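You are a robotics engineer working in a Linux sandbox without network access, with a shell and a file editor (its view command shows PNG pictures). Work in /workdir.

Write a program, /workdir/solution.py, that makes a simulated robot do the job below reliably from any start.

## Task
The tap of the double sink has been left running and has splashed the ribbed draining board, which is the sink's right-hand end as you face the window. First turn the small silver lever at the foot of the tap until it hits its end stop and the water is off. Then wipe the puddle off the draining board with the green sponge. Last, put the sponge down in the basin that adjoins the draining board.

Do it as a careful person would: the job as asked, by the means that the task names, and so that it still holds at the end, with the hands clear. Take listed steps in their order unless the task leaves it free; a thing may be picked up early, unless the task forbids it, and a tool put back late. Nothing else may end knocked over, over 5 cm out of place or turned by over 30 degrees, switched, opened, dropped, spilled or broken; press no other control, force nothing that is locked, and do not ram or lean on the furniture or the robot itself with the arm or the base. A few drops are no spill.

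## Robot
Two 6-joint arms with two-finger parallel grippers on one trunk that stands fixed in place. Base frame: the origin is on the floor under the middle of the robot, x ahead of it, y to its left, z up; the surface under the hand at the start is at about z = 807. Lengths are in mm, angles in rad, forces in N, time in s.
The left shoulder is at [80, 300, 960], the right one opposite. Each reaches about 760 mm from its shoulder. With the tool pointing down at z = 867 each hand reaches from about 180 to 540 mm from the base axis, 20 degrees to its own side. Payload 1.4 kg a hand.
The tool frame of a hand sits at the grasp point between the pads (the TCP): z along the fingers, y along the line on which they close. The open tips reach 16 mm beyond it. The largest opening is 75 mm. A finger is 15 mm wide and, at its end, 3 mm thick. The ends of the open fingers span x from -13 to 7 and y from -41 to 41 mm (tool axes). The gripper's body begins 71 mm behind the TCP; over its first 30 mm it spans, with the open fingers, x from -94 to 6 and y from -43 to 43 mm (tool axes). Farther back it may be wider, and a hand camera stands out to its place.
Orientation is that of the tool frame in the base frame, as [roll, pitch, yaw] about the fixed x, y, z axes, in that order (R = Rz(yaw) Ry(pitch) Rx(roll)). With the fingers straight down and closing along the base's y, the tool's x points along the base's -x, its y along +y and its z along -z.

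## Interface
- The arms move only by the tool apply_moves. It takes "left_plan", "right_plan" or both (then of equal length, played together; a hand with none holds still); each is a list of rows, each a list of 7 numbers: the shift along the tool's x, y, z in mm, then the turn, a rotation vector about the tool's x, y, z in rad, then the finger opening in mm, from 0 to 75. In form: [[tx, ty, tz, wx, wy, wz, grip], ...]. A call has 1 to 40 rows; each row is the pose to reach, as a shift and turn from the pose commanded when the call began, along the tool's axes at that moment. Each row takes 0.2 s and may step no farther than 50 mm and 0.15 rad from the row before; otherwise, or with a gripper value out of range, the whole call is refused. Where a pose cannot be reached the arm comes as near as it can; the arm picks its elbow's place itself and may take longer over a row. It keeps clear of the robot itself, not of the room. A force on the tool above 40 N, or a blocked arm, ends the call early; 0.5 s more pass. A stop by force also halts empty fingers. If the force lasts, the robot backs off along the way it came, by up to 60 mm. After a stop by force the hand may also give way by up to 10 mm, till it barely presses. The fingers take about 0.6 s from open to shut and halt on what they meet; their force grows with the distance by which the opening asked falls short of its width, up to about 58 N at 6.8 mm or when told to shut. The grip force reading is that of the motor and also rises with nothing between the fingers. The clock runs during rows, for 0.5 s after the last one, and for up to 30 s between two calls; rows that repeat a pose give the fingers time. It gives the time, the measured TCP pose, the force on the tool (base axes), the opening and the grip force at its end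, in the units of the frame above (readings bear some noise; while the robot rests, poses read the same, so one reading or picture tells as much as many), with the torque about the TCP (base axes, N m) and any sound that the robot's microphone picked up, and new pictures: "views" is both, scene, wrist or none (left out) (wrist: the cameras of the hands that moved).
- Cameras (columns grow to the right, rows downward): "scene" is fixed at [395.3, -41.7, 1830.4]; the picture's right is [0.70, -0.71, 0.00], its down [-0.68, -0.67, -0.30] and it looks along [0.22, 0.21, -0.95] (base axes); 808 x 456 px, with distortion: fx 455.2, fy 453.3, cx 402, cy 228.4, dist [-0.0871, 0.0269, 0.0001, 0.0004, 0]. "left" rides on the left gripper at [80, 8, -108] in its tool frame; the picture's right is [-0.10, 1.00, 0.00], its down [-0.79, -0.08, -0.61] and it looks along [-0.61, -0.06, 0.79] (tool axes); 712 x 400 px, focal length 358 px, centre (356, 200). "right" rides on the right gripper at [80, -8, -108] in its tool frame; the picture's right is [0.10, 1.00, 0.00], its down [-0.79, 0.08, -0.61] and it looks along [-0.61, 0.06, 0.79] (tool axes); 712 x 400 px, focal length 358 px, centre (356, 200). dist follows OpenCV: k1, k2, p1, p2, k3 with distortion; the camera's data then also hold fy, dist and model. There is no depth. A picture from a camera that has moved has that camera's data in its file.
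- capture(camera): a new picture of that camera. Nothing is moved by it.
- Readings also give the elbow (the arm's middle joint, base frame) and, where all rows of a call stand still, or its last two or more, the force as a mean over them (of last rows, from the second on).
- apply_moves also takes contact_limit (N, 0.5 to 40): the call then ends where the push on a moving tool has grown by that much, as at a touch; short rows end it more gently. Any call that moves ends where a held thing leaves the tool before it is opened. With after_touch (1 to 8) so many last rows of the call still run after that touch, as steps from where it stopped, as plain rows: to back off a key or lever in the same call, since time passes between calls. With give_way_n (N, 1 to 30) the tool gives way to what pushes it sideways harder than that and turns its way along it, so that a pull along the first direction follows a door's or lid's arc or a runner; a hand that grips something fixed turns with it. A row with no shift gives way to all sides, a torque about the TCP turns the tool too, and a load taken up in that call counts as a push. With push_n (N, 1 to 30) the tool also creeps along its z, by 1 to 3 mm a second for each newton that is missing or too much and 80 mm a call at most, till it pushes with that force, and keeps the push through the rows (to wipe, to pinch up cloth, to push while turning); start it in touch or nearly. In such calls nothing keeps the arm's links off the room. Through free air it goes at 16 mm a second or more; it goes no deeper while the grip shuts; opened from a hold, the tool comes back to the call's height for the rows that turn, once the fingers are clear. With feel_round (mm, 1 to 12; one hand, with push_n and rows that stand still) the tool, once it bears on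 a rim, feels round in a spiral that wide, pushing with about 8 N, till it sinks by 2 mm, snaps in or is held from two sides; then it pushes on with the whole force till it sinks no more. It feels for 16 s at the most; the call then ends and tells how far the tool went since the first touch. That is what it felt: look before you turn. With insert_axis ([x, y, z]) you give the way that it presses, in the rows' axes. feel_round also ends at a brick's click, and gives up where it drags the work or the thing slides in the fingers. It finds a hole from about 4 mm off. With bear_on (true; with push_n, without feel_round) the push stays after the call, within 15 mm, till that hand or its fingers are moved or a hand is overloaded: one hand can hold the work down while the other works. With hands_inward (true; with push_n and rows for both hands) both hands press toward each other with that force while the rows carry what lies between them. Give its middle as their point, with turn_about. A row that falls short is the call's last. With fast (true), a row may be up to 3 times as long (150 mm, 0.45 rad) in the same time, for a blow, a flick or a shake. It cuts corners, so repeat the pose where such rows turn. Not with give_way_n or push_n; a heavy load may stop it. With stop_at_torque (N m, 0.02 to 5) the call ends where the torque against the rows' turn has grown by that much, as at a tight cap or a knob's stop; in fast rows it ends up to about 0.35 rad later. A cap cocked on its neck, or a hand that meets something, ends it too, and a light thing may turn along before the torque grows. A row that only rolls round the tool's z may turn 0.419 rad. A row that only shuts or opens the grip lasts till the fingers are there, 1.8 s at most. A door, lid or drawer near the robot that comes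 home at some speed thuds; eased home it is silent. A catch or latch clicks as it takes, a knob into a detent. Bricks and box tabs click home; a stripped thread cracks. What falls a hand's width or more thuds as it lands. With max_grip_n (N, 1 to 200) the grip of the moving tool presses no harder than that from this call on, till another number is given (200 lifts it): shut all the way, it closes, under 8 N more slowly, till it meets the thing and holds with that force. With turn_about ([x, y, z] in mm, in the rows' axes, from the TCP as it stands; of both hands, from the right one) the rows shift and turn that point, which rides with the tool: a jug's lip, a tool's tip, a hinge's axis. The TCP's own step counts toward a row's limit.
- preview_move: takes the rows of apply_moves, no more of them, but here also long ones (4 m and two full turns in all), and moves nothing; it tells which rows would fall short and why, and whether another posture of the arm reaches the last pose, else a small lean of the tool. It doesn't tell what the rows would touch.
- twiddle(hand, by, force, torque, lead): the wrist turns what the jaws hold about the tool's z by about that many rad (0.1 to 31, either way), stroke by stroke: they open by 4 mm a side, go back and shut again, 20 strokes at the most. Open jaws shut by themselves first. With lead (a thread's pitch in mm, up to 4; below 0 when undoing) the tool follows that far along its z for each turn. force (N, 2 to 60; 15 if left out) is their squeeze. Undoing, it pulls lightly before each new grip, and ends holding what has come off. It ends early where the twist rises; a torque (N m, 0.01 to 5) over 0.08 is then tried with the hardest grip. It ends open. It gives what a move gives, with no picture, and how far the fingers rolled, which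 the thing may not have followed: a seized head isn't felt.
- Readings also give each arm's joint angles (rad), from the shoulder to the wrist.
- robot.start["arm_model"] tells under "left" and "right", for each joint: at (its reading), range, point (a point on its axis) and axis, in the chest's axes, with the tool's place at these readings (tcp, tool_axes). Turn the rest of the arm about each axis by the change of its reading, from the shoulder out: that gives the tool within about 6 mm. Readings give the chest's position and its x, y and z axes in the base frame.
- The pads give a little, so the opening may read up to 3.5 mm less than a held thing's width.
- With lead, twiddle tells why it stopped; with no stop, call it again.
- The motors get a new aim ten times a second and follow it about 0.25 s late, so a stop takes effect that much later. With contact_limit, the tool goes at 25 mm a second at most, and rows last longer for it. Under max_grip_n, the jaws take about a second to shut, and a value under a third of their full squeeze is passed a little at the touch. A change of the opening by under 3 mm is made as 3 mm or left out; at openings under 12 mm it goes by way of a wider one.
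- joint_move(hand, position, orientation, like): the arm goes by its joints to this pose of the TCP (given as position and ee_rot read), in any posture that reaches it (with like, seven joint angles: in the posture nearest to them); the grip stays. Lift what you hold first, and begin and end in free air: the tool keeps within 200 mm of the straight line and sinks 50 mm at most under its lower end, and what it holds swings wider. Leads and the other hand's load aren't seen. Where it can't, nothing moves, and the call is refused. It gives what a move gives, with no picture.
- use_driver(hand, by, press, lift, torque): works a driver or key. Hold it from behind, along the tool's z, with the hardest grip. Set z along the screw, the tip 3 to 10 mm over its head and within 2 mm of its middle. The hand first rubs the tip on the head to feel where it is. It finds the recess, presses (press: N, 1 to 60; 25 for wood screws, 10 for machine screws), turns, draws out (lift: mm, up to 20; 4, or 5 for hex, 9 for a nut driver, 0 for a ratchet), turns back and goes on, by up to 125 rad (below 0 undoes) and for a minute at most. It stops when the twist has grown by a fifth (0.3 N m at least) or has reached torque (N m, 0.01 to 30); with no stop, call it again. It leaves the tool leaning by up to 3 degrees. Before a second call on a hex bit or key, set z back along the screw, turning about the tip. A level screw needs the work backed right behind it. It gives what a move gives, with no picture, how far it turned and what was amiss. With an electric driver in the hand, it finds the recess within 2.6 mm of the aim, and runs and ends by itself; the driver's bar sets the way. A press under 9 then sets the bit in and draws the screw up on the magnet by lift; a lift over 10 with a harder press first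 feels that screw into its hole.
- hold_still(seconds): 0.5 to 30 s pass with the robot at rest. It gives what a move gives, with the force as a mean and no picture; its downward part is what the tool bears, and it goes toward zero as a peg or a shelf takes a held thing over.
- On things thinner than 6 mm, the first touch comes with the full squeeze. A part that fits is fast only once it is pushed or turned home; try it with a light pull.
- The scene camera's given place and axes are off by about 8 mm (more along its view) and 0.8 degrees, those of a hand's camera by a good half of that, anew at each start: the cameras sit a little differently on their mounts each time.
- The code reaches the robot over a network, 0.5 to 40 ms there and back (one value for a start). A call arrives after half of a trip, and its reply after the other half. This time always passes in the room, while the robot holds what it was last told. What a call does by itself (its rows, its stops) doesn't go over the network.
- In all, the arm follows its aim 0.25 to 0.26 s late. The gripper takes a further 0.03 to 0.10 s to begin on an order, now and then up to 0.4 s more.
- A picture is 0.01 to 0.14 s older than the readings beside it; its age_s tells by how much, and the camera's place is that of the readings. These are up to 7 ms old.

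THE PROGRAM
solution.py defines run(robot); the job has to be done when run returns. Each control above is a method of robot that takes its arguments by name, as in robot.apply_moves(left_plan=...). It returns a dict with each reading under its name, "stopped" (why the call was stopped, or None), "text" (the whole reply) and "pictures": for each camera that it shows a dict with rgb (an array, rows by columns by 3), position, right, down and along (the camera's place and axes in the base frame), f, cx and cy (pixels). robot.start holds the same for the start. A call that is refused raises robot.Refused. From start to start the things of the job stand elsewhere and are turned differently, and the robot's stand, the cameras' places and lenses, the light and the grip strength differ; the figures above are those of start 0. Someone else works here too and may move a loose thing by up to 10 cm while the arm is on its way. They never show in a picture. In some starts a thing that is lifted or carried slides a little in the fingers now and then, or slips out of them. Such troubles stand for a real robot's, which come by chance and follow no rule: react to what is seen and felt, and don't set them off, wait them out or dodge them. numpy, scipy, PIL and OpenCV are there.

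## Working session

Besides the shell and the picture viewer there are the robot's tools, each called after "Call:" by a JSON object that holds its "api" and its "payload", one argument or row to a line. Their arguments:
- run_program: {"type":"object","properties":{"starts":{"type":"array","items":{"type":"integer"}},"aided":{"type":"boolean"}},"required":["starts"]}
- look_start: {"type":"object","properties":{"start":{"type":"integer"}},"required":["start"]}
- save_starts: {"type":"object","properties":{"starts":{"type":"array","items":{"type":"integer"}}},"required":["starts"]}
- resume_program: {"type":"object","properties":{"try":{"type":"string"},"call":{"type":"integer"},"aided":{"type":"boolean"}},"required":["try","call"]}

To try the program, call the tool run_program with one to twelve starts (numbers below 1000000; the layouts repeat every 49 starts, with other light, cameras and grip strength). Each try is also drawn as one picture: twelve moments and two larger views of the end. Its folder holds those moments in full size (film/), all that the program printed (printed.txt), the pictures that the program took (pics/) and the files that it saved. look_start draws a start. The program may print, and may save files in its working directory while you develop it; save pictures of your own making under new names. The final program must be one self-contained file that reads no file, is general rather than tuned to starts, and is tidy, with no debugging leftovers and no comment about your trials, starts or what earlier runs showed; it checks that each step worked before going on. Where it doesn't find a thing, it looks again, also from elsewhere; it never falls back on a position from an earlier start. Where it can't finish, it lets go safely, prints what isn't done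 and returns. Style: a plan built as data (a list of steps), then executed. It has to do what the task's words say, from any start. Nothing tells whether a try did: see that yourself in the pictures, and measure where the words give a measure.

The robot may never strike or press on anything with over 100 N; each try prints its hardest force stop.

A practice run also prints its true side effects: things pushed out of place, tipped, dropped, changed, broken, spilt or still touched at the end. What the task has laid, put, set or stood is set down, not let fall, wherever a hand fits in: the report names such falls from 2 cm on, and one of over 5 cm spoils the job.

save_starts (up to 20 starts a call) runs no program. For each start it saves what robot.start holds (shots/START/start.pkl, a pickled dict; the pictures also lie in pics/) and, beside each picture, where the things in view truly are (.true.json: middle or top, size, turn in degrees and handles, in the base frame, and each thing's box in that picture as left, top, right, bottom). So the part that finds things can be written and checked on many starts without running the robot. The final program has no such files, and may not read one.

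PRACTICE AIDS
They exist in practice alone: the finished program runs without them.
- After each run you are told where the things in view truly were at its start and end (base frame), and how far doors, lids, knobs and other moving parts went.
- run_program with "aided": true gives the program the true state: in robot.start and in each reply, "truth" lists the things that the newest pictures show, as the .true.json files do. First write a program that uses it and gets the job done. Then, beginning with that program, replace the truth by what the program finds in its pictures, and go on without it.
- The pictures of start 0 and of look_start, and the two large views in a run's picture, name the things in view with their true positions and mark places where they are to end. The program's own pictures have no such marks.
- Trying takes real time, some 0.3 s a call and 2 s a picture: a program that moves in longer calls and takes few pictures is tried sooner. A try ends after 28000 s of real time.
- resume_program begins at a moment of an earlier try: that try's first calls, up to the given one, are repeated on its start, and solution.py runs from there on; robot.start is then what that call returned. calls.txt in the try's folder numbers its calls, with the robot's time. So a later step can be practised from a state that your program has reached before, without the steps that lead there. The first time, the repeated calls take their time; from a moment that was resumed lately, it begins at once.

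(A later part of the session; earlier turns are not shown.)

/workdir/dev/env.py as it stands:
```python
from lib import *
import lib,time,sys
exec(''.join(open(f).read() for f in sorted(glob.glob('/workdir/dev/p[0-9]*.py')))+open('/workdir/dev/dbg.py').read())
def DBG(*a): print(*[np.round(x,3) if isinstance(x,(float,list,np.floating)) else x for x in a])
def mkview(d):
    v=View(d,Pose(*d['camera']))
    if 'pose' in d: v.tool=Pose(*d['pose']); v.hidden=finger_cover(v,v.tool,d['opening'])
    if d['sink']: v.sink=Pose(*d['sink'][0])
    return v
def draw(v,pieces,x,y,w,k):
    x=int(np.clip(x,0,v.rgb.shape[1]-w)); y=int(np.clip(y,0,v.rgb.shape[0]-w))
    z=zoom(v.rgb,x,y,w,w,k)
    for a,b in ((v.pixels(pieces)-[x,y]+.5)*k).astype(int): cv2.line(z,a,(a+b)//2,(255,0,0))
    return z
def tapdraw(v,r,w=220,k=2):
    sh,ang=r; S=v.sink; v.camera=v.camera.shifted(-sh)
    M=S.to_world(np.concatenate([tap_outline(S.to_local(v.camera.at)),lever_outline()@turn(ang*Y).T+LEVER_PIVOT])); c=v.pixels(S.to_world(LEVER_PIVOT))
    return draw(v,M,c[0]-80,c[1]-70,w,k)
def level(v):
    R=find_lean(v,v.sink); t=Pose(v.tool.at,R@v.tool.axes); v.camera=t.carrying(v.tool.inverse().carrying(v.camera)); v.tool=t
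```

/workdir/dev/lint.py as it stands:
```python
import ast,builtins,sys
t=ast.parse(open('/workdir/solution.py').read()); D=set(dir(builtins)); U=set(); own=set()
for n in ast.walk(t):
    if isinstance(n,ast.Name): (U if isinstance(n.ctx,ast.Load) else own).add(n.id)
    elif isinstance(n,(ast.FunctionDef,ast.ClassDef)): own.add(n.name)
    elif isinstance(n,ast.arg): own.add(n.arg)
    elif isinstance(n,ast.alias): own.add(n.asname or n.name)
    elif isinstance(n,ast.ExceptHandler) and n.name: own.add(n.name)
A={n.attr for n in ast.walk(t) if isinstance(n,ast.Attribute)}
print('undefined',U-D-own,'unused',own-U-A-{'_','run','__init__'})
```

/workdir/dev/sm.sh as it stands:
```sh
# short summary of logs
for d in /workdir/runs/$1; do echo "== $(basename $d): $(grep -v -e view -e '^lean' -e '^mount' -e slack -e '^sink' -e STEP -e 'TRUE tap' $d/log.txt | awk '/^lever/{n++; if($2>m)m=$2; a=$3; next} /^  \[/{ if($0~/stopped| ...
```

```bash
cd /workdir/dev && cat p1_geo.py p2_see.py dbg.py mk.sh
```

```text
"""Shut the tap, wipe the draining board, and lay the sponge in the basin beside it.

Lengths are in mm and angles in rad. The sink's own frame has its origin over the middle of the
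right basin, level with the draining board; x points to the window, y to the left and z up.
"""
from collections import namedtuple
from contextlib import suppress
from itertools import product

import cv2
import numpy as np
from scipy.optimize import least_squares
from scipy.spatial.transform import Rotation

DEG = np.pi / 180
X, Y, Z = np.eye(3)

# The shapes by which things are recognised (sink frame).
SINK_X, SINK_Y, COUNTER_DROP = (-273, 310), (-490, 815), 30
BASIN_HALF_X, BASIN_CORNER, BASIN_DEPTH, BASIN_TAPER = 208, 70, 165, 0.2
RIGHT_BASIN_Y, LEFT_BASIN_Y = (-177, 175), (217, 530)
RIB_XS, RIB_Y, RIB_WIDTH = np.linspace(-183, 179, 9), (-466, -215), 11
TAP_FOOT = np.array([261.7, 148.0, 0.0])
SPOUT_MOUTH = np.array([34.0, 99.0, 250.0])
FOOT_HEIGHT, FOOT_RADIUS, SPOUT_RADIUS, HUB_RADIUS = 76.0, 22.0, 10.7, 16.0
LEVER_PIVOT = np.array([261.7, 95.0, 45.0])
LEVER_LENGTH, LEVER_WIDTH, LEVER_THICKNESS, LEVER_TRAVEL = 92.0, 12.0, 6.5, 50 * DEG
SPONGE_SIZE = np.array([90.0, 60.0, 29.0])
SPONGE_REST = 17.5  # height of its middle when it lies on the ribs
GREEN, PALE_GREEN = 0.21, 0.11  # its least excess of green, and that of its top where the window's sheen lies on it

# The robot.
SHOULDER = {"left": np.array([60.0, 300.0, 960.0]), "right": np.array([60.0, -300.0, 960.0])}
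SHOULDER_LINK, UPPER_ARM, FOREARM, WRIST_LINK = 20.0, 264.0, 252.1, 74.0
LONGEST_SPAN = UPPER_ARM + FOREARM - 3
WRIST_IN_TOOL = np.array([-44.0, 0.0, -166.5])
JOINT_RANGES = np.array([(-2.5, 2.5), (-1.5, 2.0), (0.0, 2.8), (-1.53, 1.53), (-1.53, 1.53), (-2.05, 2.05)])
JOINT_STIFFNESS = np.array([80e3, 80e3, 80e3, 11e3, 11e3, 11e3])  # N mm per rad
TIP_IN_TOOL, FINGER_BACKS = np.array([0.0, 0.0, 16.0]), np.array([9.0, 0.0, -4.0])
HAND_CORNERS = np.array(list(product((68, 92), (-20, 20), (-96, -120)))  # camera
                        + list(product((6, -94), (-43, 43), (-71, -190))))  # body and wrist
OPEN = 75.0

# How the work is done.
TAP_STATIONS = [(20, 0, 100, 20, 62), (50, -10, 85, 25, 66), (-20, 0, 130, 15, 56)]  # x, y, z, heading, tilt
CLOSE_TO_TAP, BEFORE_TAP = (130, 55, 100, 20, 70), (-90, 0, 115, 10, 58)
HAND_FLEX = 0.65  # mm for each N, which the motors don't sense
LEVER_GRIP, SPONGE_GRIP = 6.0, 40.0
WIPE_FORCE, DRAG_FORCE, LAY_FORCE = 5.0, 2.5, 2.0  # N
LEAST_LEVER_FORCE, MOST_LEVER_FORCE = 2.0, 16.0  # N
SPONGE_FRICTION = 0.6
BOARD_X, BOARD_Y = (-200, 170), (-440, -235)  # where the sponge's middle lies safely on the board


class Unfinished(Exception):
    """A step could not be brought to its end."""


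# ---------------------------------------------------------------- geometry

def turn(vector):
    return Rotation.from_rotvec(vector).as_matrix()


def turn_between(start, end):
    """Rotation vector, in base axes, that takes one orientation to another."""
    return Rotation.from_matrix(end @ start.T).as_rotvec()


def wrap(angle, period=2 * np.pi):
    return (angle + period / 2) % period - period / 2


def length(vector):
    return np.linalg.norm(vector, axis=-1)


def unit(vector):
    return vector / length(vector)[..., None]


def bearing(vector):
    return np.arctan2(vector[..., 1], vector[..., 0])


def hand_axes(heading, tilt, roll=0.0):
    """Tool axes with the fingers raised from straight down by tilt toward the heading."""
    return turn(heading * Z) @ turn((np.pi - tilt) * Y) @ turn(roll * Z)


class Pose(namedtuple("Pose", "at axes")):
    """A frame: its origin, and its axes as columns."""

    def to_world(self, points):
        return np.asarray(points, float) @ self.axes.T + self.at

    def to_local(self, points):
        return (np.asarray(points, float) - self.at) @ self.axes

    def shifted(self, shift):
        return Pose(self.at + shift, self.axes)

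    def carrying(self, local):
        return Pose(self.to_world(local.at), self.axes @ local.axes)

    def inverse(self):
        return Pose(-self.at @ self.axes, self.axes.T)

    def toward(self, other, share):
        return Pose(self.at + share * (other.at - self.at),
                    turn(share * turn_between(self.axes, other.axes)) @ self.axes)

    @property
    def heading(self):
        return bearing(self.axes[:, 0])


def in_steps(start, goals, shift, angle):
    """Poses from the start through the goals that differ by no more than this shift and angle."""
    path = []
    for goal in goals:
        count = max(length(goal.at - start.at) / shift, length(turn_between(start.axes, goal.axes)) / angle)
        path += [start.toward(goal, share) for share in np.linspace(0, 1, int(count) + 2)[1:]]
        start = goal
    return path


def lying(at, heading):
    return Pose(np.asarray(at, float), turn(heading * Z))


def segments(points, spacing):
    """A polyline cut into short pieces: an array of pieces by 2 ends by 3 coordinates."""
    pieces = []
    points = np.asarray(points, float)
    for start, end in zip(points, points[1:]):
        cuts = np.linspace(start, end, max(1, round(length(end - start) / spacing)) + 1)
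        pieces += zip(cuts, cuts[1:])
    return np.array(pieces)


def rounded_rectangle(xs, ys, radius, z, per_corner=4):
    centres = [(xs[1] - radius, ys[1] - radius), (xs[0] + radius, ys[1] - radius),
               (xs[0] + radius, ys[0] + radius), (xs[1] - radius, ys[0] + radius)]
    ring = [(x + radius * np.cos(a), y + radius * np.sin(a), z)
            for k, (x, y) in enumerate(centres)
            for a in np.linspace(k, k + 1, per_corner) * np.pi / 2]
    return np.array(ring + ring[:1])


# ---------------------------------------------------------------- pictures

class View:
    """A picture with its camera. The camera's axes are the picture's right, down and along."""

    DIRECTIONS = 12

    def __init__(self, picture, camera=None):
        self.rgb = np.asarray(picture["rgb"], np.uint8)
        self.camera = camera or Pose(
            np.array(picture["position"], float),
            np.column_stack([picture["right"], picture["down"], picture["along"]]))
        self.focal = np.array([picture["f"], picture.get("fy", picture["f"])])
        self.centre = np.array([picture["cx"], picture["cy"]])
        self.distortion = picture.get("dist")
        self.hidden = np.zeros(self.rgb.shape[:2], bool)
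        self._edges = {}

    def pixels(self, points):
        local = self.camera.to_local(points)
        flat = local[..., :2] / np.maximum(local[..., 2:], 1.0)
        if self.distortion is not None:
            k1, k2, p1, p2, k3 = self.distortion
            r2 = np.minimum((flat ** 2).sum(-1, keepdims=True), 4.0)
            flat = (flat * (1 + r2 * (k1 + r2 * (k2 + r2 * k3)))
                    + 2 * flat.prod(-1, keepdims=True) * [p1, p2] + (r2 + 2 * flat ** 2) * [p2, p1])
        return flat * self.focal + self.centre

    def shows(self, pixels, margin=0):
        size = np.array(self.rgb.shape[1::-1])
        return ((pixels >= margin) & (pixels <= size - 1 - margin)).all(-1)

    def sample(self, image, points):
        """An image of this view, resampled at a two-dimensional grid of points in the room."""
        return cv2.remap(image, self.pixels(points).astype(np.float32), None, cv2.INTER_LINEAR)

    def edges(self, blur):
        """For each pixel and direction, how clearly an edge runs that way."""
        if not self._edges:
            tones = cv2.GaussianBlur(np.log(self.rgb.astype(np.float32) + 25), (0, 0), 0.7)
            gx, gy = (cv2.Scharr(tones, -1, *order) / 32 for order in ((1, 0), (0, 1)))
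            cos2, sin2 = (gy * gy - gx * gx).mean(2), (-2 * gx * gy).mean(2)
            contrast, direction = np.hypot(cos2, sin2) ** 0.5, np.arctan2(sin2, cos2) / 2
            angles = np.arange(self.DIRECTIONS, dtype=np.float32) * np.pi / self.DIRECTIONS
            tuning = np.exp(4 * (np.cos(2 * (direction[..., None] - angles)) - 1))
            tuning -= tuning.mean(2, keepdims=True)
            self._edges[0] = tuning * (~self.hidden * contrast / (contrast + 0.025))[..., None]
        if blur not in self._edges:
            self._edges[blur] = cv2.GaussianBlur(self._edges[0], (0, 0), blur)
        return self._edges[blur]

    def support(self, pieces, blur=0.7):
        """How well the picture's edges bear out each piece of an outline."""
        ends = self.pixels(pieces)
        middle = ends.mean(-2)
        seen = self.shows(middle, 1)
        cell = np.rint(middle * seen[..., None]).astype(int)
        way = np.rint(bearing(ends[..., 1, :] - ends[..., 0, :]) / np.pi * self.DIRECTIONS)
        return seen * self.edges(blur)[cell[..., 1], cell[..., 0], way.astype(int) % self.DIRECTIONS]


def climb(score, guess, spread, blurs, crowd=120):
    """Cross-entropy search for the parameters with the best score, one round for each blur."""
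    random = np.random.default_rng(0)
    best = middle = np.array(guess, float)
    scatter = np.diag(np.square(spread, dtype=float))
    for blur in blurs:
        trials = np.vstack([best, random.multivariate_normal(middle, scatter, crowd)])
        scores = score(trials, blur)
        elite = trials[np.argsort(-scores)[:crowd // 8]]
        scatter = 0.4 * scatter + 0.6 * (elite - middle).T @ (elite - middle) / len(elite)
        best, middle = elite[0], elite.mean(0)
    return best, scores.max()


def placed(points, origins, axes):
    """The points in each of many frames."""
    moved = points.reshape(-1, 3) @ axes.transpose(0, 2, 1) + origins[:, None]
    return moved.reshape(len(origins), *points.shape)


def best_few(trials, scores, count, apart):
    """The best trials that lie at least so far apart."""
    chosen = []
    for index in np.argsort(-scores):
        if all((np.abs(trials[index] - other) > apart).any() for other in chosen):
            chosen.append(trials[index])
            if len(chosen) == count:
                break
    return chosen


def grid(*ranges):
    return np.stack(np.meshgrid(*ranges, indexing="ij"), -1).astype(float)


SHARPENING = [3] * 4 + [1.5] * 6 + [0.7] * 10


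def sink_outline(spacing):
    lines = [rounded_rectangle(SINK_X, SINK_Y, 5, 0, 2)]
    for (low, high), (out, z) in product((RIGHT_BASIN_Y, LEFT_BASIN_Y), ((0, -3), (10, 0))):
        half = BASIN_HALF_X + out
        lines.append(rounded_rectangle((-half, half), (low - out, high + out), BASIN_CORNER + out, z))
    for x, side in product(RIB_XS, (-0.5, 0.5)):
        lines.append([(x + side * RIB_WIDTH, y, 1) for y in RIB_Y])
    rim = segments(lines[0], spacing / 2)
    return np.concatenate([rim] + [segments(line, spacing) for line in lines[1:]])


def find_sink(view):
    """The sink's frame from a picture of the scene camera, or None."""
    def score_with(outline):
        def score(trials, blur):
            pieces = placed(outline, trials[:, :3], turn(trials[:, 3:] * Z))
            return view.support(pieces, blur).mean(1)
        return score

    trials = grid(np.arange(400, 720, 14), np.arange(-100, 540, 14), [840],
                  np.arange(-15, 16, 2.5) * DEG).reshape(-1, 4)
    coarse, fine = score_with(sink_outline(130)), score_with(sink_outline(35))
    scores = np.concatenate([coarse(part, 3) for part in np.array_split(trials, 30)])
    fits = [climb(fine, guess, [8, 8, 12, DEG], SHARPENING)
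            for guess in best_few(trials, scores, 6, [30, 30, 1, 4 * DEG])]
    best, quality = max(fits, key=lambda fit: fit[1])
    DBG('sink', best, [f[1] for f in fits])
    return Pose(best[:3], turn(best[3] * Z)) if quality > 0.1 else None


def finger_outline():
    """The edges of the open fingers as the hand's camera sees them (tool frame)."""
    back = [(5, 2, 15.5), (6.5, 6.9, -12), (6.5, 22.1, -49)]
    pad = [(-5, 0, 15), (-19, 0, -1), (-39, 0, -31)]
    tip = [(5, 2, 15.7), (5, 0, 15.7), (-5, 0, 15.7)]
    finger = np.concatenate([segments(back, 2.5), segments(pad, 3), segments(tip, 1.5)])
    finger += OPEN / 2 * Y
    return np.concatenate([finger, finger * [1, -1, 1]])


def find_camera_mount(picture, tool):
    """Where a hand's camera really sits in the tool frame, judged by the open fingers in view."""
    given = tool.inverse().carrying(View(picture).camera)
    view, outline = View(picture, given), finger_outline()

    def score(trials, blur):
        pieces = placed(outline, trials[:, :3], turn(trials[:, 3:]))
        return view.support(pieces, blur).mean(1) - 0.004 * length(trials[:, 3:] / (0.5 * DEG)) ** 2

    best, quality = climb(score, np.zeros(6), [5] * 3 + [0.4 * DEG] * 3, [6] * 3 + SHARPENING, 300)
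    DBG('mount', best[:3], best[3:] / DEG, quality)
    return Pose(best[:3], turn(best[3:])).inverse().carrying(given) if quality > 0.25 else None


import pickle
np.set_printoptions(precision=1, suppress=True, linewidth=200)
DBG_N=[0]; DBG_T={}
def DBG(*a):
    with open('log.txt','a') as f: print(*[round(float(x),3) if isinstance(x,(float,np.floating)) else [round(float(y),2) for y in x] if isinstance(x,list) else x for x in a],file=f)
def DBG_TRUTH(r):
    for t in r.get('truth') or []:
        s=None
        if t['name']=='tap lever': s=t['now']
        if t['name']=='sponge':
            k=np.array(t['corners']); e=sorted([k[1]-k[0],k[2]-k[1]],key=lambda v:np.hypot(*v[:2])); s=(t['centre'],round(wrap(bearing(e[1]),np.pi)/DEG),t['top_z'],[round(np.hypot(*v[:2])) for v in e])
        if s is not None and DBG_T.get(t['name'])!=s: DBG_T[t['name']]=s; DBG('  TRUE',t['name'],s)
def DBG_MOVE(a,r):
    extra=[l for l in r['text'].split('\n') if not l.startswith(('left','right','chest','clock','stopped','stops so'))]
    DBG(f"  [{r['clock']:.0f}s] {a.side[0]} at",a.pose.at,'lag',a.read.at-a.sent.at,'F',np.array(r[a.side+'_contact_force']),'g',round(a.grip),a.opening,r[a.side+'_grip_force'],'m%.0f'%posture(a.side,a.sent).margin,(r['stopped'] or '')[:400],*extra)
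def DBG_VIEW(a,v):
    DBG_N[0]+=1; DBG('  view',DBG_N[0],a.side if a else 'scene')
    pickle.dump(dict(rgb=v.rgb,f=v.focal[0],fy=v.focal[1],cx=v.centre[0],cy=v.centre[1],dist=v.distortion,camera=tuple(v.camera),**(dict(side=a.side,pose=tuple(a.pose),read=tuple(a.read),mount=tuple(a.mount),opening=a.opening) if a else dict(side='scene')),sink=DBG_N[1:]),open(f'view{DBG_N[0]:03d}.pkl','wb'))
def DBG_IF(c,*a):
    if c: DBG(*a)
def DBG_LOOK(j,a): a.look(j.sink,0)
cd /workdir/dev; python - <<'P'
import glob
open('../solution.py','w').write(''.join(open(f).read() for f in sorted(glob.glob('p[0-9]*.py')))+open('dbg.py').read())
P
python lint.py
```

```bash
cd /workdir/dev && cat p3_tap.py p3b_water.py; cat sm.py wv.py; ls /workdir; ls /workdir/tries 2>/dev/null | tail -15
```

```text
def widened(mask, by):
    return cv2.dilate(mask.astype(np.uint8), np.ones((2 * by + 1,) * 2, np.uint8)) > 0


def finger_cover(view, tool, opening):
    """The part of a hand camera's picture that the gripper itself fills."""
    cover = np.zeros(view.rgb.shape[:2], np.uint8)
    parts = [[(5, 2, 16), (-5, 0, 16), (-19, 0, -1), (-27, 0, -12), (6.5, 7, -12), (6.5, 0, 10)],
             [(6.5, 7, -12), (6.5, 0, -12), (-27, 0, -12), (-60, 0, -60), (6.5, 23, -49), (6.5, 23, -75)]]
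    shapes = [(np.array(part) + opening / 2 * Y) * [1, side, 1] for part in parts for side in (1, -1)]
    shapes.append(list(product((6.5, -40), (-62, 62), (-61, -85))))
    for shape in shapes:
        corners = np.rint(view.pixels(tool.to_world(shape))).astype(np.int32)
        cv2.fillConvexPoly(cover, cv2.convexHull(corners), 1)
    return widened(cover, 5)


def find_lean(view, sink, doubt):
    """The turn that sets a hand's camera right: most long straight edges run along the sink's axes."""
    grey = cv2.cvtColor((16 * np.sqrt(view.rgb, dtype=float)).astype(np.uint8), cv2.COLOR_RGB2GRAY)
    lines = cv2.createLineSegmentDetector().detect(grey)[0]
    ends = np.zeros((0, 2, 2)) if lines is None else lines.reshape(-1, 2, 2)
    column, row = np.clip(ends.mean(1), 0, np.array(grey.shape[::-1]) - 1).astype(int).T
    sizes = length(ends[:, 1] - ends[:, 0])
    usable = (sizes > 30) & ~(view.hidden | widened(green_mask(view), 8))[row, column]
    ends, sizes = ends[usable], sizes[usable]
    rays = unit(np.insert((ends - view.centre) / view.focal, 2, 1, axis=-1)) @ view.camera.axes.T
    normals = unit(np.cross(rays[:, 0], rays[:, 1]))
    foreshortening = np.sqrt(1.01 - (unit(rays.sum(1)) @ sink.axes) ** 2)

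    def score(trials, blur):
        misses = (np.abs(normals @ turn(-trials) @ sink.axes) / foreshortening).min(-1)
        tolerance = blur * (0.4 * DEG + 0.6 / sizes)
        return (sizes / (1 + (misses / tolerance) ** 2)).sum(1) - 12 * length(trials / doubt) ** 2

    best, quality = climb(score, np.zeros(3), [doubt] * 3, SHARPENING, 400)
    DBG('lean', best / DEG, quality, sizes.sum())
    return best


def tap_outline(eye):
    """The edges of the tap without its lever, as seen from a point (sink frame)."""
    def flanks(start, end, radius):
        aside = radius * unit(np.cross(end - start, start - eye))
        return [[start + aside, end + aside], [start - aside, end - aside]]

    def arc(centre, radius, across, half_angle):
        angles = np.linspace(-half_angle, half_angle, round(half_angle * radius / 2) + 1)[:, None]
        return centre + radius * (across * np.sin(angles) - X * np.cos(angles))

    shoulder, cap = TAP_FOOT + FOOT_HEIGHT * Z, LEVER_PIVOT - 9 * Y
    lines = (flanks(TAP_FOOT, shoulder, FOOT_RADIUS) + flanks(shoulder, shoulder + 70 * Z, SPOUT_RADIUS)
             + flanks(cap, cap + 42 * Y, HUB_RADIUS)
             + [arc(cap, HUB_RADIUS, Z, np.pi), arc(LEVER_PIVOT + 11.5 * Y, HUB_RADIUS, Z, 1.3),
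                arc(shoulder, FOOT_RADIUS, Y, 1.3), arc(TAP_FOOT, FOOT_RADIUS, Y, 1.3)])
    rim = [(BASIN_HALF_X, y, 0) for y in (-100, 100)]
    return np.concatenate([segments(line, 4) for line in lines] + [segments(rim, 12)])


def lever_outline():
    """The edges of the shut lever, about its pivot."""
    end = np.array([(-2 * LEVER_LENGTH, a * LEVER_WIDTH, b * LEVER_THICKNESS)
                    for a, b in ((1, 1), (1, -1), (-1, -1), (-1, 1), (1, 1))]) / 2
    edges = [segments([corner, [-17, *corner[1:]]], 4) for corner in end[1:4]]
    return np.concatenate(edges + [segments(end, 1.2)])


def find_tap(view, sink):
    """How far the tap with its lever is from where a hand's camera expects it, or None."""
    pivot = sink.to_world(LEVER_PIVOT)
    body, lever = tap_outline(sink.to_local(view.camera.at)) - LEVER_PIVOT, lever_outline()
    distance = length(pivot - view.camera.at)

    def score(trials, blur, lever_counts=True):
        origins, axes = pivot + trials[:, :3], turn(trials[:, 4:]) @ sink.axes
        total = view.support(placed(body, origins, axes), blur).sum(1)
        if lever_counts:
            bar = placed(lever, origins, axes @ turn(trials[:, 3:4] * Y))
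            clear_of_hub = bar[..., 0, 2] > origins[:, 2:] + HUB_RADIUS
            total += (view.support(bar, blur) * clear_of_hub).sum(1)
        return total / len(body) - 0.005 * length(trials[:, 4:] / (0.5 * DEG)) ** 2

    across = np.linspace(-1, 1, 61) * (40 + 0.08 * distance)
    shifts = grid(across, across, np.array([-0.07, 0, 0.07]) * distance).reshape(-1, 3)
    trials = np.pad(shifts @ view.camera.axes.T, ((0, 0), (0, 4)))
    scores = np.concatenate([score(part, 1.5, False) for part in np.array_split(trials, 20)])
    fits = []
    for guess in best_few(trials, scores, 4, 8):
        angles = guess + np.outer(np.arange(0, 60, 2) * DEG, np.eye(7)[3])
        guess = angles[score(angles, 1.5).argmax()]
        fits.append(climb(score, guess, [8, 4, 3, 2 * DEG] + [0.4 * DEG] * 3, SHARPENING[4:], 240))
    best, quality = max(fits, key=lambda fit: fit[1])
    DBG('tap', best[:3], best[3:] / DEG, [f[1] for f in fits], quality)
    return best[:3] if quality > 0.2 and best[3] < LEVER_TRAVEL + 8 * DEG else None


def green_mask(view, least=GREEN):
    red, green, blue = cv2.GaussianBlur(view.rgb.astype(np.float32), (0, 0), 0.8).transpose(2, 0, 1) + 4
    least = np.interp(green, [190, 240], [least, 0.35])  # glaring steel looks slightly green
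    mask = (2 * green - red - blue > least * green) & (green > 1.1 * red)
    mask = cv2.morphologyEx((mask & ~view.hidden).astype(np.uint8), cv2.MORPH_OPEN, np.ones((3, 3), np.uint8))
    return cv2.morphologyEx(mask, cv2.MORPH_CLOSE, np.ones((5, 5), np.uint8))


def sponge_silhouette(view, sponge):
    x, y, z = SPONGE_SIZE / 2
    ring = rounded_rectangle((-x, x), (-y, y), 8, z)
    corners = view.pixels(sponge.to_world(np.vstack([ring, ring * [1, 1, -1]])))
    return corners[cv2.convexHull(corners.astype(np.float32), returnPoints=False)[:, 0]]


def fit_sponge(view, mask, guess, spins, height_doubt):
    """The sponge whose silhouette best matches a mask, and the overlap of the two."""
    contours = cv2.findContours(mask, cv2.RETR_EXTERNAL, cv2.CHAIN_APPROX_NONE)[0]
    border = np.concatenate(contours)[:, 0]
    border = border[::len(border) // 200 + 1]
    free = view.shows(border, 2) & ~widened(view.hidden, 2)[border[:, 1], border[:, 0]]

    def pose_of(change):
        return Pose(guess.at + change[:3], turn(change[3] * DEG * Z) @ guess.axes)

    def misfit(change):
        corners = sponge_silhouette(view, pose_of(change))
        normals = unit(np.roll(corners, -1, 0) - corners)[:, ::-1] * [1, -1]
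        outside = (border @ normals.T - (corners * normals).sum(1)).max(1) + 0.5
        return np.r_[np.arcsinh(np.where(free, outside, np.maximum(outside, 0)) / 2),
                     change[:3] / [60, 60, height_doubt]]

    fits = [least_squares(misfit, [1, 1, 0, spin], x_scale=10, max_nfev=50) for spin in spins]
    sponge = pose_of(min(fits, key=lambda fit: fit.cost).x)
    drawn = cv2.fillConvexPoly(np.zeros_like(mask), np.rint(sponge_silhouette(view, sponge)).astype(np.int32), 1)
    return sponge, (drawn & mask)[~view.hidden].sum() / max((drawn | mask)[~view.hidden].sum(), 1)


def alike(sponge, other, distance):
    return length(sponge.at - other.at) < distance and abs(wrap(sponge.heading - other.heading, np.pi)) < 10 * DEG


def resting_height(places):
    """How high the sponge's middle is where it lies on the sink, in its right basin or on the counter."""
    in_basin = (np.abs(places[..., :2]) < [BASIN_HALF_X, RIGHT_BASIN_Y[1]]).all(-1)
    return SPONGE_REST - BASIN_DEPTH * in_basin - COUNTER_DROP * (places[..., 1] < SINK_Y[0] - SPONGE_SIZE[1] / 2)


def green_patches(view, sink, least):
    """The largest green patches that lie over places where the sponge can rest, each with these places."""
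    count, labels, stats, _ = cv2.connectedComponentsWithStats(green_mask(view, least))
    places = grid(np.arange(*SINK_X, 4), np.arange(SINK_Y[0] - 200, LEFT_BASIN_Y[0], 4), [0]).reshape(-1, 3)
    places = sink.to_world(places + resting_height(places)[:, None] * Z)
    places = places[view.shows(view.pixels(places))]
    over = labels[tuple(np.rint(view.pixels(places)).astype(int).T[::-1])]
    areas = stats[:, cv2.CC_STAT_AREA] * (np.bincount(over, minlength=count) > 20)
    areas[0] = 0
    return [((labels == label).astype(np.uint8), places[over == label])
            for label in np.argsort(-areas)[:2] if areas[label] > max(150, 0.2 * areas.max())]


def half_height(sponge):
    return np.abs(sponge.axes[2]) @ SPONGE_SIZE / 2


def is_on_edge(sponge):
    return sponge.axes[2, 2] < 0.5


def on_edge(sponge):
    return Pose(sponge.at + (SPONGE_SIZE[1] - SPONGE_SIZE[2]) / 2 * Z, sponge.axes @ turn(np.pi / 2 * X))


def dark_side_out(view, sponge):
    """A sponge that stands on edge, with its z toward the dark layer that belongs on top."""
    across = grid(np.arange(-35, 36, 5), [SPONGE_SIZE[1] / 2], np.arange(-14, 15))[:, 0]
    tones = view.sample(view.rgb[..., 1], sponge.to_world(across)).mean(0)
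    return sponge if tones[-12:].min() < tones[:12].min() else Pose(sponge.at, turn(np.pi * Z) @ sponge.axes)


def find_sponge(view, sink):
    """The sponge's pose and how well it matches; or None and 0."""
    def plausibility(fit):
        place = sink.to_local(fit[0].at) + (SPONGE_SIZE[2] / 2 - half_height(fit[0])) * Z
        return fit[1] - abs(place[2] - resting_height(place)) / 300 - 0.04 * is_on_edge(fit[0])

    fits = []
    for patch, places in green_patches(view, sink, GREEN) + green_patches(view, sink, PALE_GREEN):
        for level in np.unique(places[:, 2]):
            flat = Pose(places[places[:, 2] == level].mean(0), sink.axes)
            fits += [fit_sponge(view, patch, guess, (5, 50, 95, -40), 1) for guess in (flat, on_edge(flat))]
    sponge, match = max(fits, key=plausibility, default=(None, 0.0))
    return dark_side_out(view, sponge) if sponge and is_on_edge(sponge) else sponge, match


def find_sponge_again(view, sink, expected, height_doubt):
    """The same for a sponge that is expected close to a pose."""
    fits = [fit_sponge(view, patch, expected, [1], height_doubt)
            for least in (GREEN, PALE_GREEN) for patch, _ in green_patches(view, sink, least)]
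    return max(fits, key=lambda fit: fit[1], default=(None, 0.0))


Puddle = namedtuple("Puddle", "middle radius contrast")


def board_tones(view, sink, points):
    """Log of the red at points of the sink, which water dims; nan where the steel can't be seen."""
    points = sink.to_world(points)
    blur = 2 * view.focal[0] / length(points - view.camera.at).mean()
    red = cv2.GaussianBlur(view.rgb[..., 0].astype(np.float32), (0, 0), blur)
    red[view.hidden | widened(green_mask(view), round(6 * blur))] = np.nan
    return np.where(view.shows(view.pixels(points), 1), np.log(view.sample(red, points) + 5), np.nan)


def find_puddle(view, sink):
    """The patch of the draining board that is most clearly darker than the steel on all its sides."""
    places = grid(np.arange(SINK_X[0] + 25, BASIN_HALF_X + 25, 2),
                  np.arange(SINK_Y[0] + 10, RIGHT_BASIN_Y[0] - 15, 2), [0])[:, :, 0]
    tones = np.pad(board_tones(view, sink, places), 50, constant_values=np.nan)
    ways = turn(np.arange(8)[:, None] * np.pi / 8 * Z)[:, :2, 0]

    def ring(radius):
        return np.array([np.roll(tones, shift, (0, 1)) + np.roll(tones, -shift, (0, 1))
                         for shift in np.rint(ways * radius / 2).astype(int)])[:, 50:-50, 50:-50] / 2

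    radii = np.arange(26, 80, 4)
    steps = np.array([np.sort(np.nan_to_num(ring(r + 8) - ring(r - 8), nan=-0.01), 0)[1:4].mean(0) for r in radii])
    size, row, column = np.unravel_index(steps.argmax(), steps.shape)
    DBG('puddle', places[row, column], radii[size], steps.max(), steps[:, length(places - [-102, -256, 0]) > 70].max())
    return Puddle(places[row, column], radii[size], steps.max())


def wet_share(view, sink, puddle):
    """The share of the puddle that still looks wet; None if the view can't tell."""
    along, across = (np.arange(-half, half + 1, 2) for half in (puddle.radius + 16, puddle.radius + 8))
    places = puddle.middle + grid(across, along, [0])[:, :, 0]
    tones = board_tones(view, sink, places)
    dimming = np.linspace(tones[:, :3].mean(1), tones[:, -3:].mean(1), len(along)).T - tones
    wet = (dimming > 0.07) & (length(places - puddle.middle) < puddle.radius + 8)
    wet = cv2.morphologyEx(wet.astype(np.uint8), cv2.MORPH_OPEN, np.ones((5, 5), np.uint8))
    DBG('wet', int(4 * wet.sum()), 'nan', np.isnan(dimming).mean(), 'glare', (tones > np.log(256)).mean())
    glaring = tones > np.log(256)
    share = 4 * wet.sum() / (np.pi * puddle.radius ** 2)
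    return share if np.isnan(dimming).mean() < 0.1 and glaring.mean() < 0.5 else None


def stream_strength(view, sink):
    """How clearly a thin bright line falls from the spout."""
    brightness = np.log(view.rgb.astype(np.float32).mean(2) + 25)
    brightness[view.hidden] = np.nan
    mouth = sink.to_world(SPOUT_MOUTH)
    aside = unit(np.cross(mouth - view.camera.at, Z))
    sheet = mouth + grid(np.arange(20, 380, 4), np.arange(-21, 22, 1.5)) @ [-Z, aside]
    tones = view.sample(brightness, sheet)
    ridge = tones[:, 5:-5] - np.maximum(tones[:, :-10], tones[:, 10:])
    ridge = ridge[~np.isnan(ridge).any(1)]
    DBG('stream', len(ridge), np.clip(ridge, -0.1, 0.1).mean(0).max() if len(ridge) else 0, np.clip(ridge, -0.1, 0.1).sum(0).argmax() * 1.5 - 13.5 if len(ridge) else 0)
    return np.clip(ridge, -0.1, 0.1).mean(0).max() if len(ridge) > 20 else 0.0


import sys,re,glob,os
for d in sorted(x for a in sys.argv[1:] for x in glob.glob('/workdir/runs/'+a)):
    out=[]; lev=[]; vn=0
    def nums(s): return ','.join(f'{float(x):.0f}' if abs(float(x))>=1 or float(x)<=0 or len(x)<4 else f'{float(x):.2f}'[1:] for x in re.findall(r'-?\d+\.?\d*(?:e-?\d+)?',s))
    for l in open(d+'/log.txt'):
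        l=l.strip(); w=l.split()
        if not w: continue
        if w[0]=='view': vn=w[1]; continue
        if w[0]=='lever': lev.append((float(w[1]),float(w[2]))); continue
        if l.startswith('['):
            t=re.sub(r' at .* m-?\d+ ?',' ',l).strip()
            t=re.sub(r'stops so far.*|stopped in row \d+ \(\w+ hand\): ','',t)
            if len(t.split())>2: out.append('!'+t[:50])
            continue
        if lev: out.append(f'lever n{len(lev)} f{max(lev)[0]:.0f} a{lev[-1][1]:.0f}'); lev=[]
        if w[0] in('lean','mount','slack','sink','STEP','TRUE','drawn') : continue
        if w[0]=='tap': n=nums(l).split(','); out.append('tap '+','.join(n[:4]+n[-1:])); continue
        if w[0]=='holding?':
            if float(w[1])<4 or float(w[2])<.6: out.append(f'v{vn}hold?'+nums(l))
            continue
        if w[0]=='hand': out.append(f'v{vn}:'+(nums(l) or 'None')); continue
        if w[0] in('TAKE','DRAG','LAY'): n=nums(l).split(','); out.append(w[0]+w[1][0]+' '+','.join(n[3:] if w[0]=='TAKE' else n)); continue
        if w[0]=='puddle': n=nums(l).split(','); out.append('pud '+','.join(n[:2]+n[3:5])); continue
        if w[0]=='stream': out.append('stream'+w[2]); continue
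        out.append(w[0][:3]+' '+nums(l) if w[0] in('sponge','wet') else l)
    print(('== '+d.split('start')[-1]+' '+'; '.join(out))[:int(os.environ.get('W',700))])
# rectified views of the board at the moments when wetness was judged
from env import *
import env,re
env.DBG=lambda *a:None
ims=[]
for d in sorted(x for a in sys.argv[1:] for x in glob.glob('/workdir/runs/'+a)):
    for l in open(d+'/log.txt'):
        if l.strip().startswith('view'): n=int(l.split()[1])
        if l.startswith(('wet','puddle')):
            v=mkview(pickle.load(open(f'{d}/view{n:03d}.pkl','rb')))
            P=v.sink.to_world(env.grid(np.arange(-5,-205,-1.2),np.arange(-165,-365,-1.2),[0])[:,:,0])
            im=v.sample(v.rgb,P).astype(float); m=np.median(im[...,0])
            ims.append(lab(np.clip((im-m)*2+120,0,255).astype(np.uint8),d.split('start')[-1]+l[0]+(l.split()[1] if l[0]=='w' else '')))
save('a',lib.grid(ims,10))
dev
pics
runs
shots
solution.py
start0
v
```

```bash
cd /workdir/dev && python wv.py '022*' && W=1500 python sm.py '022*1011' ; d=$(ls -d ../runs/022*1011); grep -n "TAKE" $d/log.txt | head; awk '/TAKE/{f=1} f' $d/log.txt | cut -c1-260 | head -70
```

```text
== 1011 tap 7,17,-8,50,.38; tap -5,-1,-1,50,.43; lever n13 f5 a1; stream-0.016; pud -110,-252,46,.14; spo 25,-304,18,126,.98; DRAGr -70,27,0,48; v9:-3,-1,6,.70,.98; v10:1,-0,-1,-0,.98; spo -46,-276,18,124,.97; TAKEl 44,-18; v13:-5,7,6,-0,.96; v14:1,-1,-1,.31,.97; ![87s] l the held thing left the tool; the commande; ![102s] l the held thing left the tool; the command; ![116s] l the held thing left the tool; the command; ![134s] l the held thing left the tool; the command; ![149s] l the held thing left the tool; the command; ![168s] l the held thing left the tool; the command; ![181s] l the held thing left the tool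; the command; LAYl 50,-40,-150,-13
94:TAKE left [-4.   0.   5.5] 44.0 -18.318
TAKE left [-4.   0.   5.5] 44.0 -18.318
  [79s] l at [518.8 -40.6 930.6] lag [-0.7  2.   2.6] F [-5.2  2.9 -1.4] g 75 74.9 0.0 m64 
  [80s] l at [518.8 -40.6 930.6] lag [-0.7  2.   2.6] F [-4.8  4.8 -1.5] g 75 74.9 0.1 m64 
lean [ 0.7 -0.3  0.2] 3761.181 5107.57
slack [-0.3  0.  -0.7]
  view 13 left
  hand sees [-4.9  6.6  6. ] -0.295 0.962
  [81s] l at [533.4 -61.1 902.7] lag [-0.9  3.   1.7] F [-6.1  3.5 -0.9] g 75 74.9 0.0 m55 
lean [ 0.1  0.1 -0. ] 3620.176 4758.5
slack [-0.2  0.  -0.7]
  view 14 left
  hand sees [ 0.6 -0.8 -1.1] 0.307 0.966
  [82s] l at [540.4 -72.7 891.4] lag [-0.8  2.3  3.7] F [-5.9  4.4 -0.1] g 75 74.9 0.1 m48 
  [84s] l at [549.2 -87.2 871.2] lag [-2.   2.7  3.7] F [-11.1   7.4  -0.4] g 75 74.9 0.0 m37 
  [85s] l at [557.6 -96.3 866.1] lag [0.8 0.9 6.8] F [-6.2  4.6  0.2] g 75 74.9 0.1 m31 
  [86s] l at [555.3 -95.  860.5] lag [1.2 0.3 4.2] F [ 2.3 -0.7  0.6] g 75 74.9 0.0 m34 
  [87s] l at [556.3 -95.9 861.9] lag [0. 0. 0.] F [ 0.5 -0.2  0.4] g 40 40.2 7.6 m34 stopped in row 3 (left hand): the held thing left the tool; the commanded pose is now the measured one
  [89s] l at [554.6 -94.6 888.2] lag [ -1.7   1.3 -13.7] F [ 3.3 -1.6 -2.3] g 40 40.2 7.0 m24 
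  view 15 left
  holding? 7.0 1.0
  view 16 left
  holding? 7.0 1.0
STEP wipe the draining board
  view 17 left
  holding? 7.0 1.0
  [91s] l at [ 454.9 -140.3  879.4] lag [-1.1  2.  -8.3] F [-0.2  1.2 -1.4] g 40 40.2 6.9 m73 
  view 18 left
  holding? 6.9 1.0
  [92s] l at [ 456.1 -141.7  880.9] lag [-0.3  1.4 -1. ] F [ 3.4 -2.8  0.2] g 40 40.2 6.7 m74 
  [93s] l at [ 457.9 -143.7  876.8] lag [ 1.9 -0.5  9.8] F [0.1 0.9 2.4] g 40 40.2 7.3 m78 
  [94s] l at [ 456.9 -143.3  865. ] lag [ 2.8 -1.5 12.1] F [0.5 1.2 2.6] g 40 40.2 6.7 m83 
  [96s] l at [ 455.2 -141.   860.2] lag [ 15.8 -16.2  32. ] F [-0.5  1.5  3.4] g 40 40.2 7.9 m83 
  [101s] l at [451.9 -22.8 855.7] lag [ 21.9 -31.   31.3] F [ 2.7 -6.3  4. ] g 40 40.2 8.4 m169 
  [102s] l at [448.8 -28.8 857. ] lag [0. 0. 0.] F [0.4 1.7 2.6] g 40 40.2 7.7 m163 stopped in row 5 (left hand): the held thing left the tool; the commanded pose is now the measured one
  view 19 left
  holding? 7.7 1.0
STEP wipe the draining board
  view 20 left
  holding? 7.7 1.0
  [104s] l at [ 454.1 -139.9  892.7] lag [-1.9  2.4  5. ] F [-2.8  2.2  1.2] g 40 40.2 6.1 m73 
  view 21 left
  holding? 6.1 1.0
  [106s] l at [ 455.9 -141.7  883.3] lag [-0.7  1.5  6.1] F [-0.5  1.5  1.7] g 40 40.2 6.9 m75 
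  [107s] l at [ 455.6 -142.   869.2] lag [-0.7  1.4  6.6] F [-3.6  4.8  2.1] g 40 40.2 7.1 m79 
  [108s] l at [ 457.4 -143.9  865.3] lag [ 0.7 -0.3  9.1] F [0.1 0.7 2. ] g 40 40.2 7.2 m80 
  [109s] l at [ 455.5 -141.6  859.7] lag [ 16.1 -16.8  31.5] F [ 1.2 -1.5  4.6] g 40 40.2 7.6 m83 
  [114s] l at [450.6 -22.5 855.7] lag [ 20.6 -30.7  31.8] F [ 2.4 -5.   4.6] g 40 40.2 8.1 m169 
  [116s] l at [452.3 -30.2 861.1] lag [0. 0. 0.] F [-0.8 -0.1  0.2] g 40 40.2 7.5 m163 stopped in row 4 (left hand): the held thing left the tool; the commanded pose is now the measured one
  view 22 left
  holding? 7.5 1.0
STEP wipe the draining board
  view 23 left
  holding? 7.5 1.0
  [118s] l at [ 450.8 -139.1  884.8] lag [-5.2  3.2 -2.9] F [-5.6  7.7 -0.3] g 40 40.2 7.0 m73 
  view 24 left
  holding? 7.0 1.0
  [119s] l at [ 451.6 -138.9  876.6] lag [-6.2  4.6 -3.4] F [-1.4  2.2  0.6] g 40 40.2 6.9 m73 
  [120s] l at [ 454.3 -142.2  866.2] lag [-6.8  4.1 -4.3] F [-5.1  6.5  0.1] g 40 40.2 7.2 m71 
  [121s] l at [ 456.6 -143.2  864.9] lag [-6.2  3.2 -2.1] F [-4.   5.5  1.1] g 40 40.2 7.2 m71 
  [123s] l at [ 454.7 -142.8  857.4] lag [ 15.3 -18.   29.2] F [ 3.5 -1.7  3.7] g 40 40.2 8.1 m83 
  [124s] l at [ 454.8 -143.2  856.9] lag [ 15.6 -18.6  33.9] F [ 2.8 -2.5  6.2] g 40 40.2 8.0 m84 
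  [129s] l at [450.5 -23.8 854.6] lag [ 20.6 -32.1  33.4] F [ 2.7 -5.5  3.8] g 40 40.2 8.6 m170 
  [134s] l at [ 452.  -142.9  856.9] lag [14.2  0.  25.1] F [-3.2  5.8  5.2] g 40 40.2 8.4 m83 
  [134s] l at [ 451.8 -141.7  860.9] lag [0. 0. 0.] F [-1.1  2.8  0.5] g 40 40.2 7.6 m81 stopped in row 3 (left hand): the held thing left the tool; the commanded pose is now the measured one
  [136s] l at [ 491.2 -139.1  890.5] lag [-0.7  1.5  2.8] F [-3.9  4.  -0.1] g 40 40.2 6.9 m51 
  view 25 left
  holding? 6.9 1.0
  [137s] l at [ 492.8 -141.   886.5] lag [0.6 0.1 8.5] F [0.2 0.2 1.7] g 40 40.2 7.0 m53 
  [138s] l at [ 492.1 -140.7  868. ] lag [ 1.  -0.3  8.2] F [-1.1  0.7  0.4] g 40 40.2 6.7 m58 
  [139s] l at [ 493.2 -142.   865.7] lag [ 2.3 -1.7 11.2] F [0.1 0.1 2.2] g 40 40.2 6.7 m59 
```

View /workdir/v/a.png

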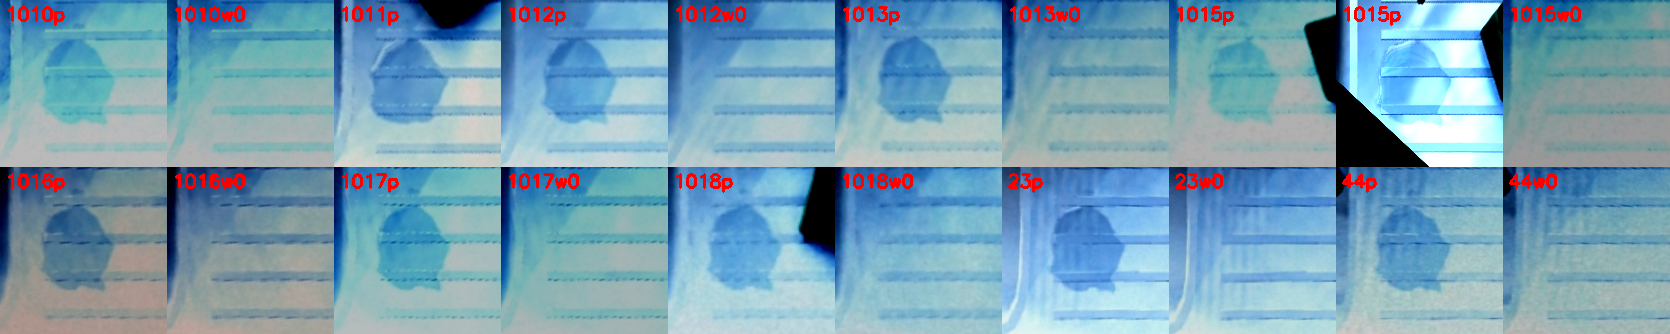

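```bash
cd /workdir/dev && grep -h "left the tool" ../runs/*/log.txt | sed -E 's/.* g ([0-9]+) ([0-9.]+) ([0-9.]+) .*row ([0-9]+).*/\1 \2 \3 row\4/' | sort | uniq -c | sort -rn | head -40; ls ../runs/022*1011 | grep -v view | head; grep -h "stopped" ../runs/*/log.txt | sed -E 's/.* m-?[0-9]+ //; s/[0-9.]+/N/g' | cut -c1-150 | sort | uniq -c | sort -rn | head
```

```text
      2 40 40.2 7.6 row3
      2 40 40.2 7.5 row4
      2 40 39.7 6.0 row2
      1 50 49.4 5.8 row2
      1 44 43.7 6.7 row2
      1 40 40.2 7.7 row5
      1 40 40.2 7.5 row3
      1 40 40.2 7.3 row8
      1 40 40.2 7.2 row8
      1 40 39.8 6.7 row3
      1 40 39.8 6.3 row2
      1 40 39.6 7.4 row2
      1 40 39.5 7.8 row2
      1 40 39.5 5.8 row2
      1 40 39.4 6.1 row2
      1 40 39.3 5.6 row2
      1 40 39.0 6.6 row4
      1 40 38.2 7.3 row2
      1 0 0.3 0.1 row1
      1 0 0.0 8.7 row3
      1 0 0.0 43.7 row2
      1 0 0.0 41.5 row6
      1 0 0.0 37.0 row7
      1 0 0.0 1.3 row3
calls.txt
film
film.png
log.txt
pics
printed.txt
solution.py
     10 stopped in row N (left hand): the force on the tool passed its limit at N N (the readings stops so far: N, the hardest at N N
      8 stopped in row N (left hand): the held thing left the tool; the commanded pose is now the measured one
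      7 stopped in row N (right hand): the held thing left the tool; the commanded pose is now the
      7 stopped in row N (left hand): the arm was blocked (hand on something outside); the command stops so far: N
      4 stopped in row N (right hand): the held thing left the tool; the commanded pose is now the measured one
      4 stopped in row N (left hand): the held thing left the tool; the commanded pose is now the  stops so far: N, the hardest at N N
      3 stopped in row N (left hand): the held thing left the tool; the commanded pose is now the 
      3 stopped in row N (left hand): the arm was blocked (hand on something outside); the command stops so far: N, the hardest at N N
      1 stopped in row N (right hand): the held thing left the tool; the commanded pose is now the stops so far: N, the hardest at N N
      1 stopped in row N (left hand): the arm was blocked (hand on something outside); the commanded pose is now the measured one
```

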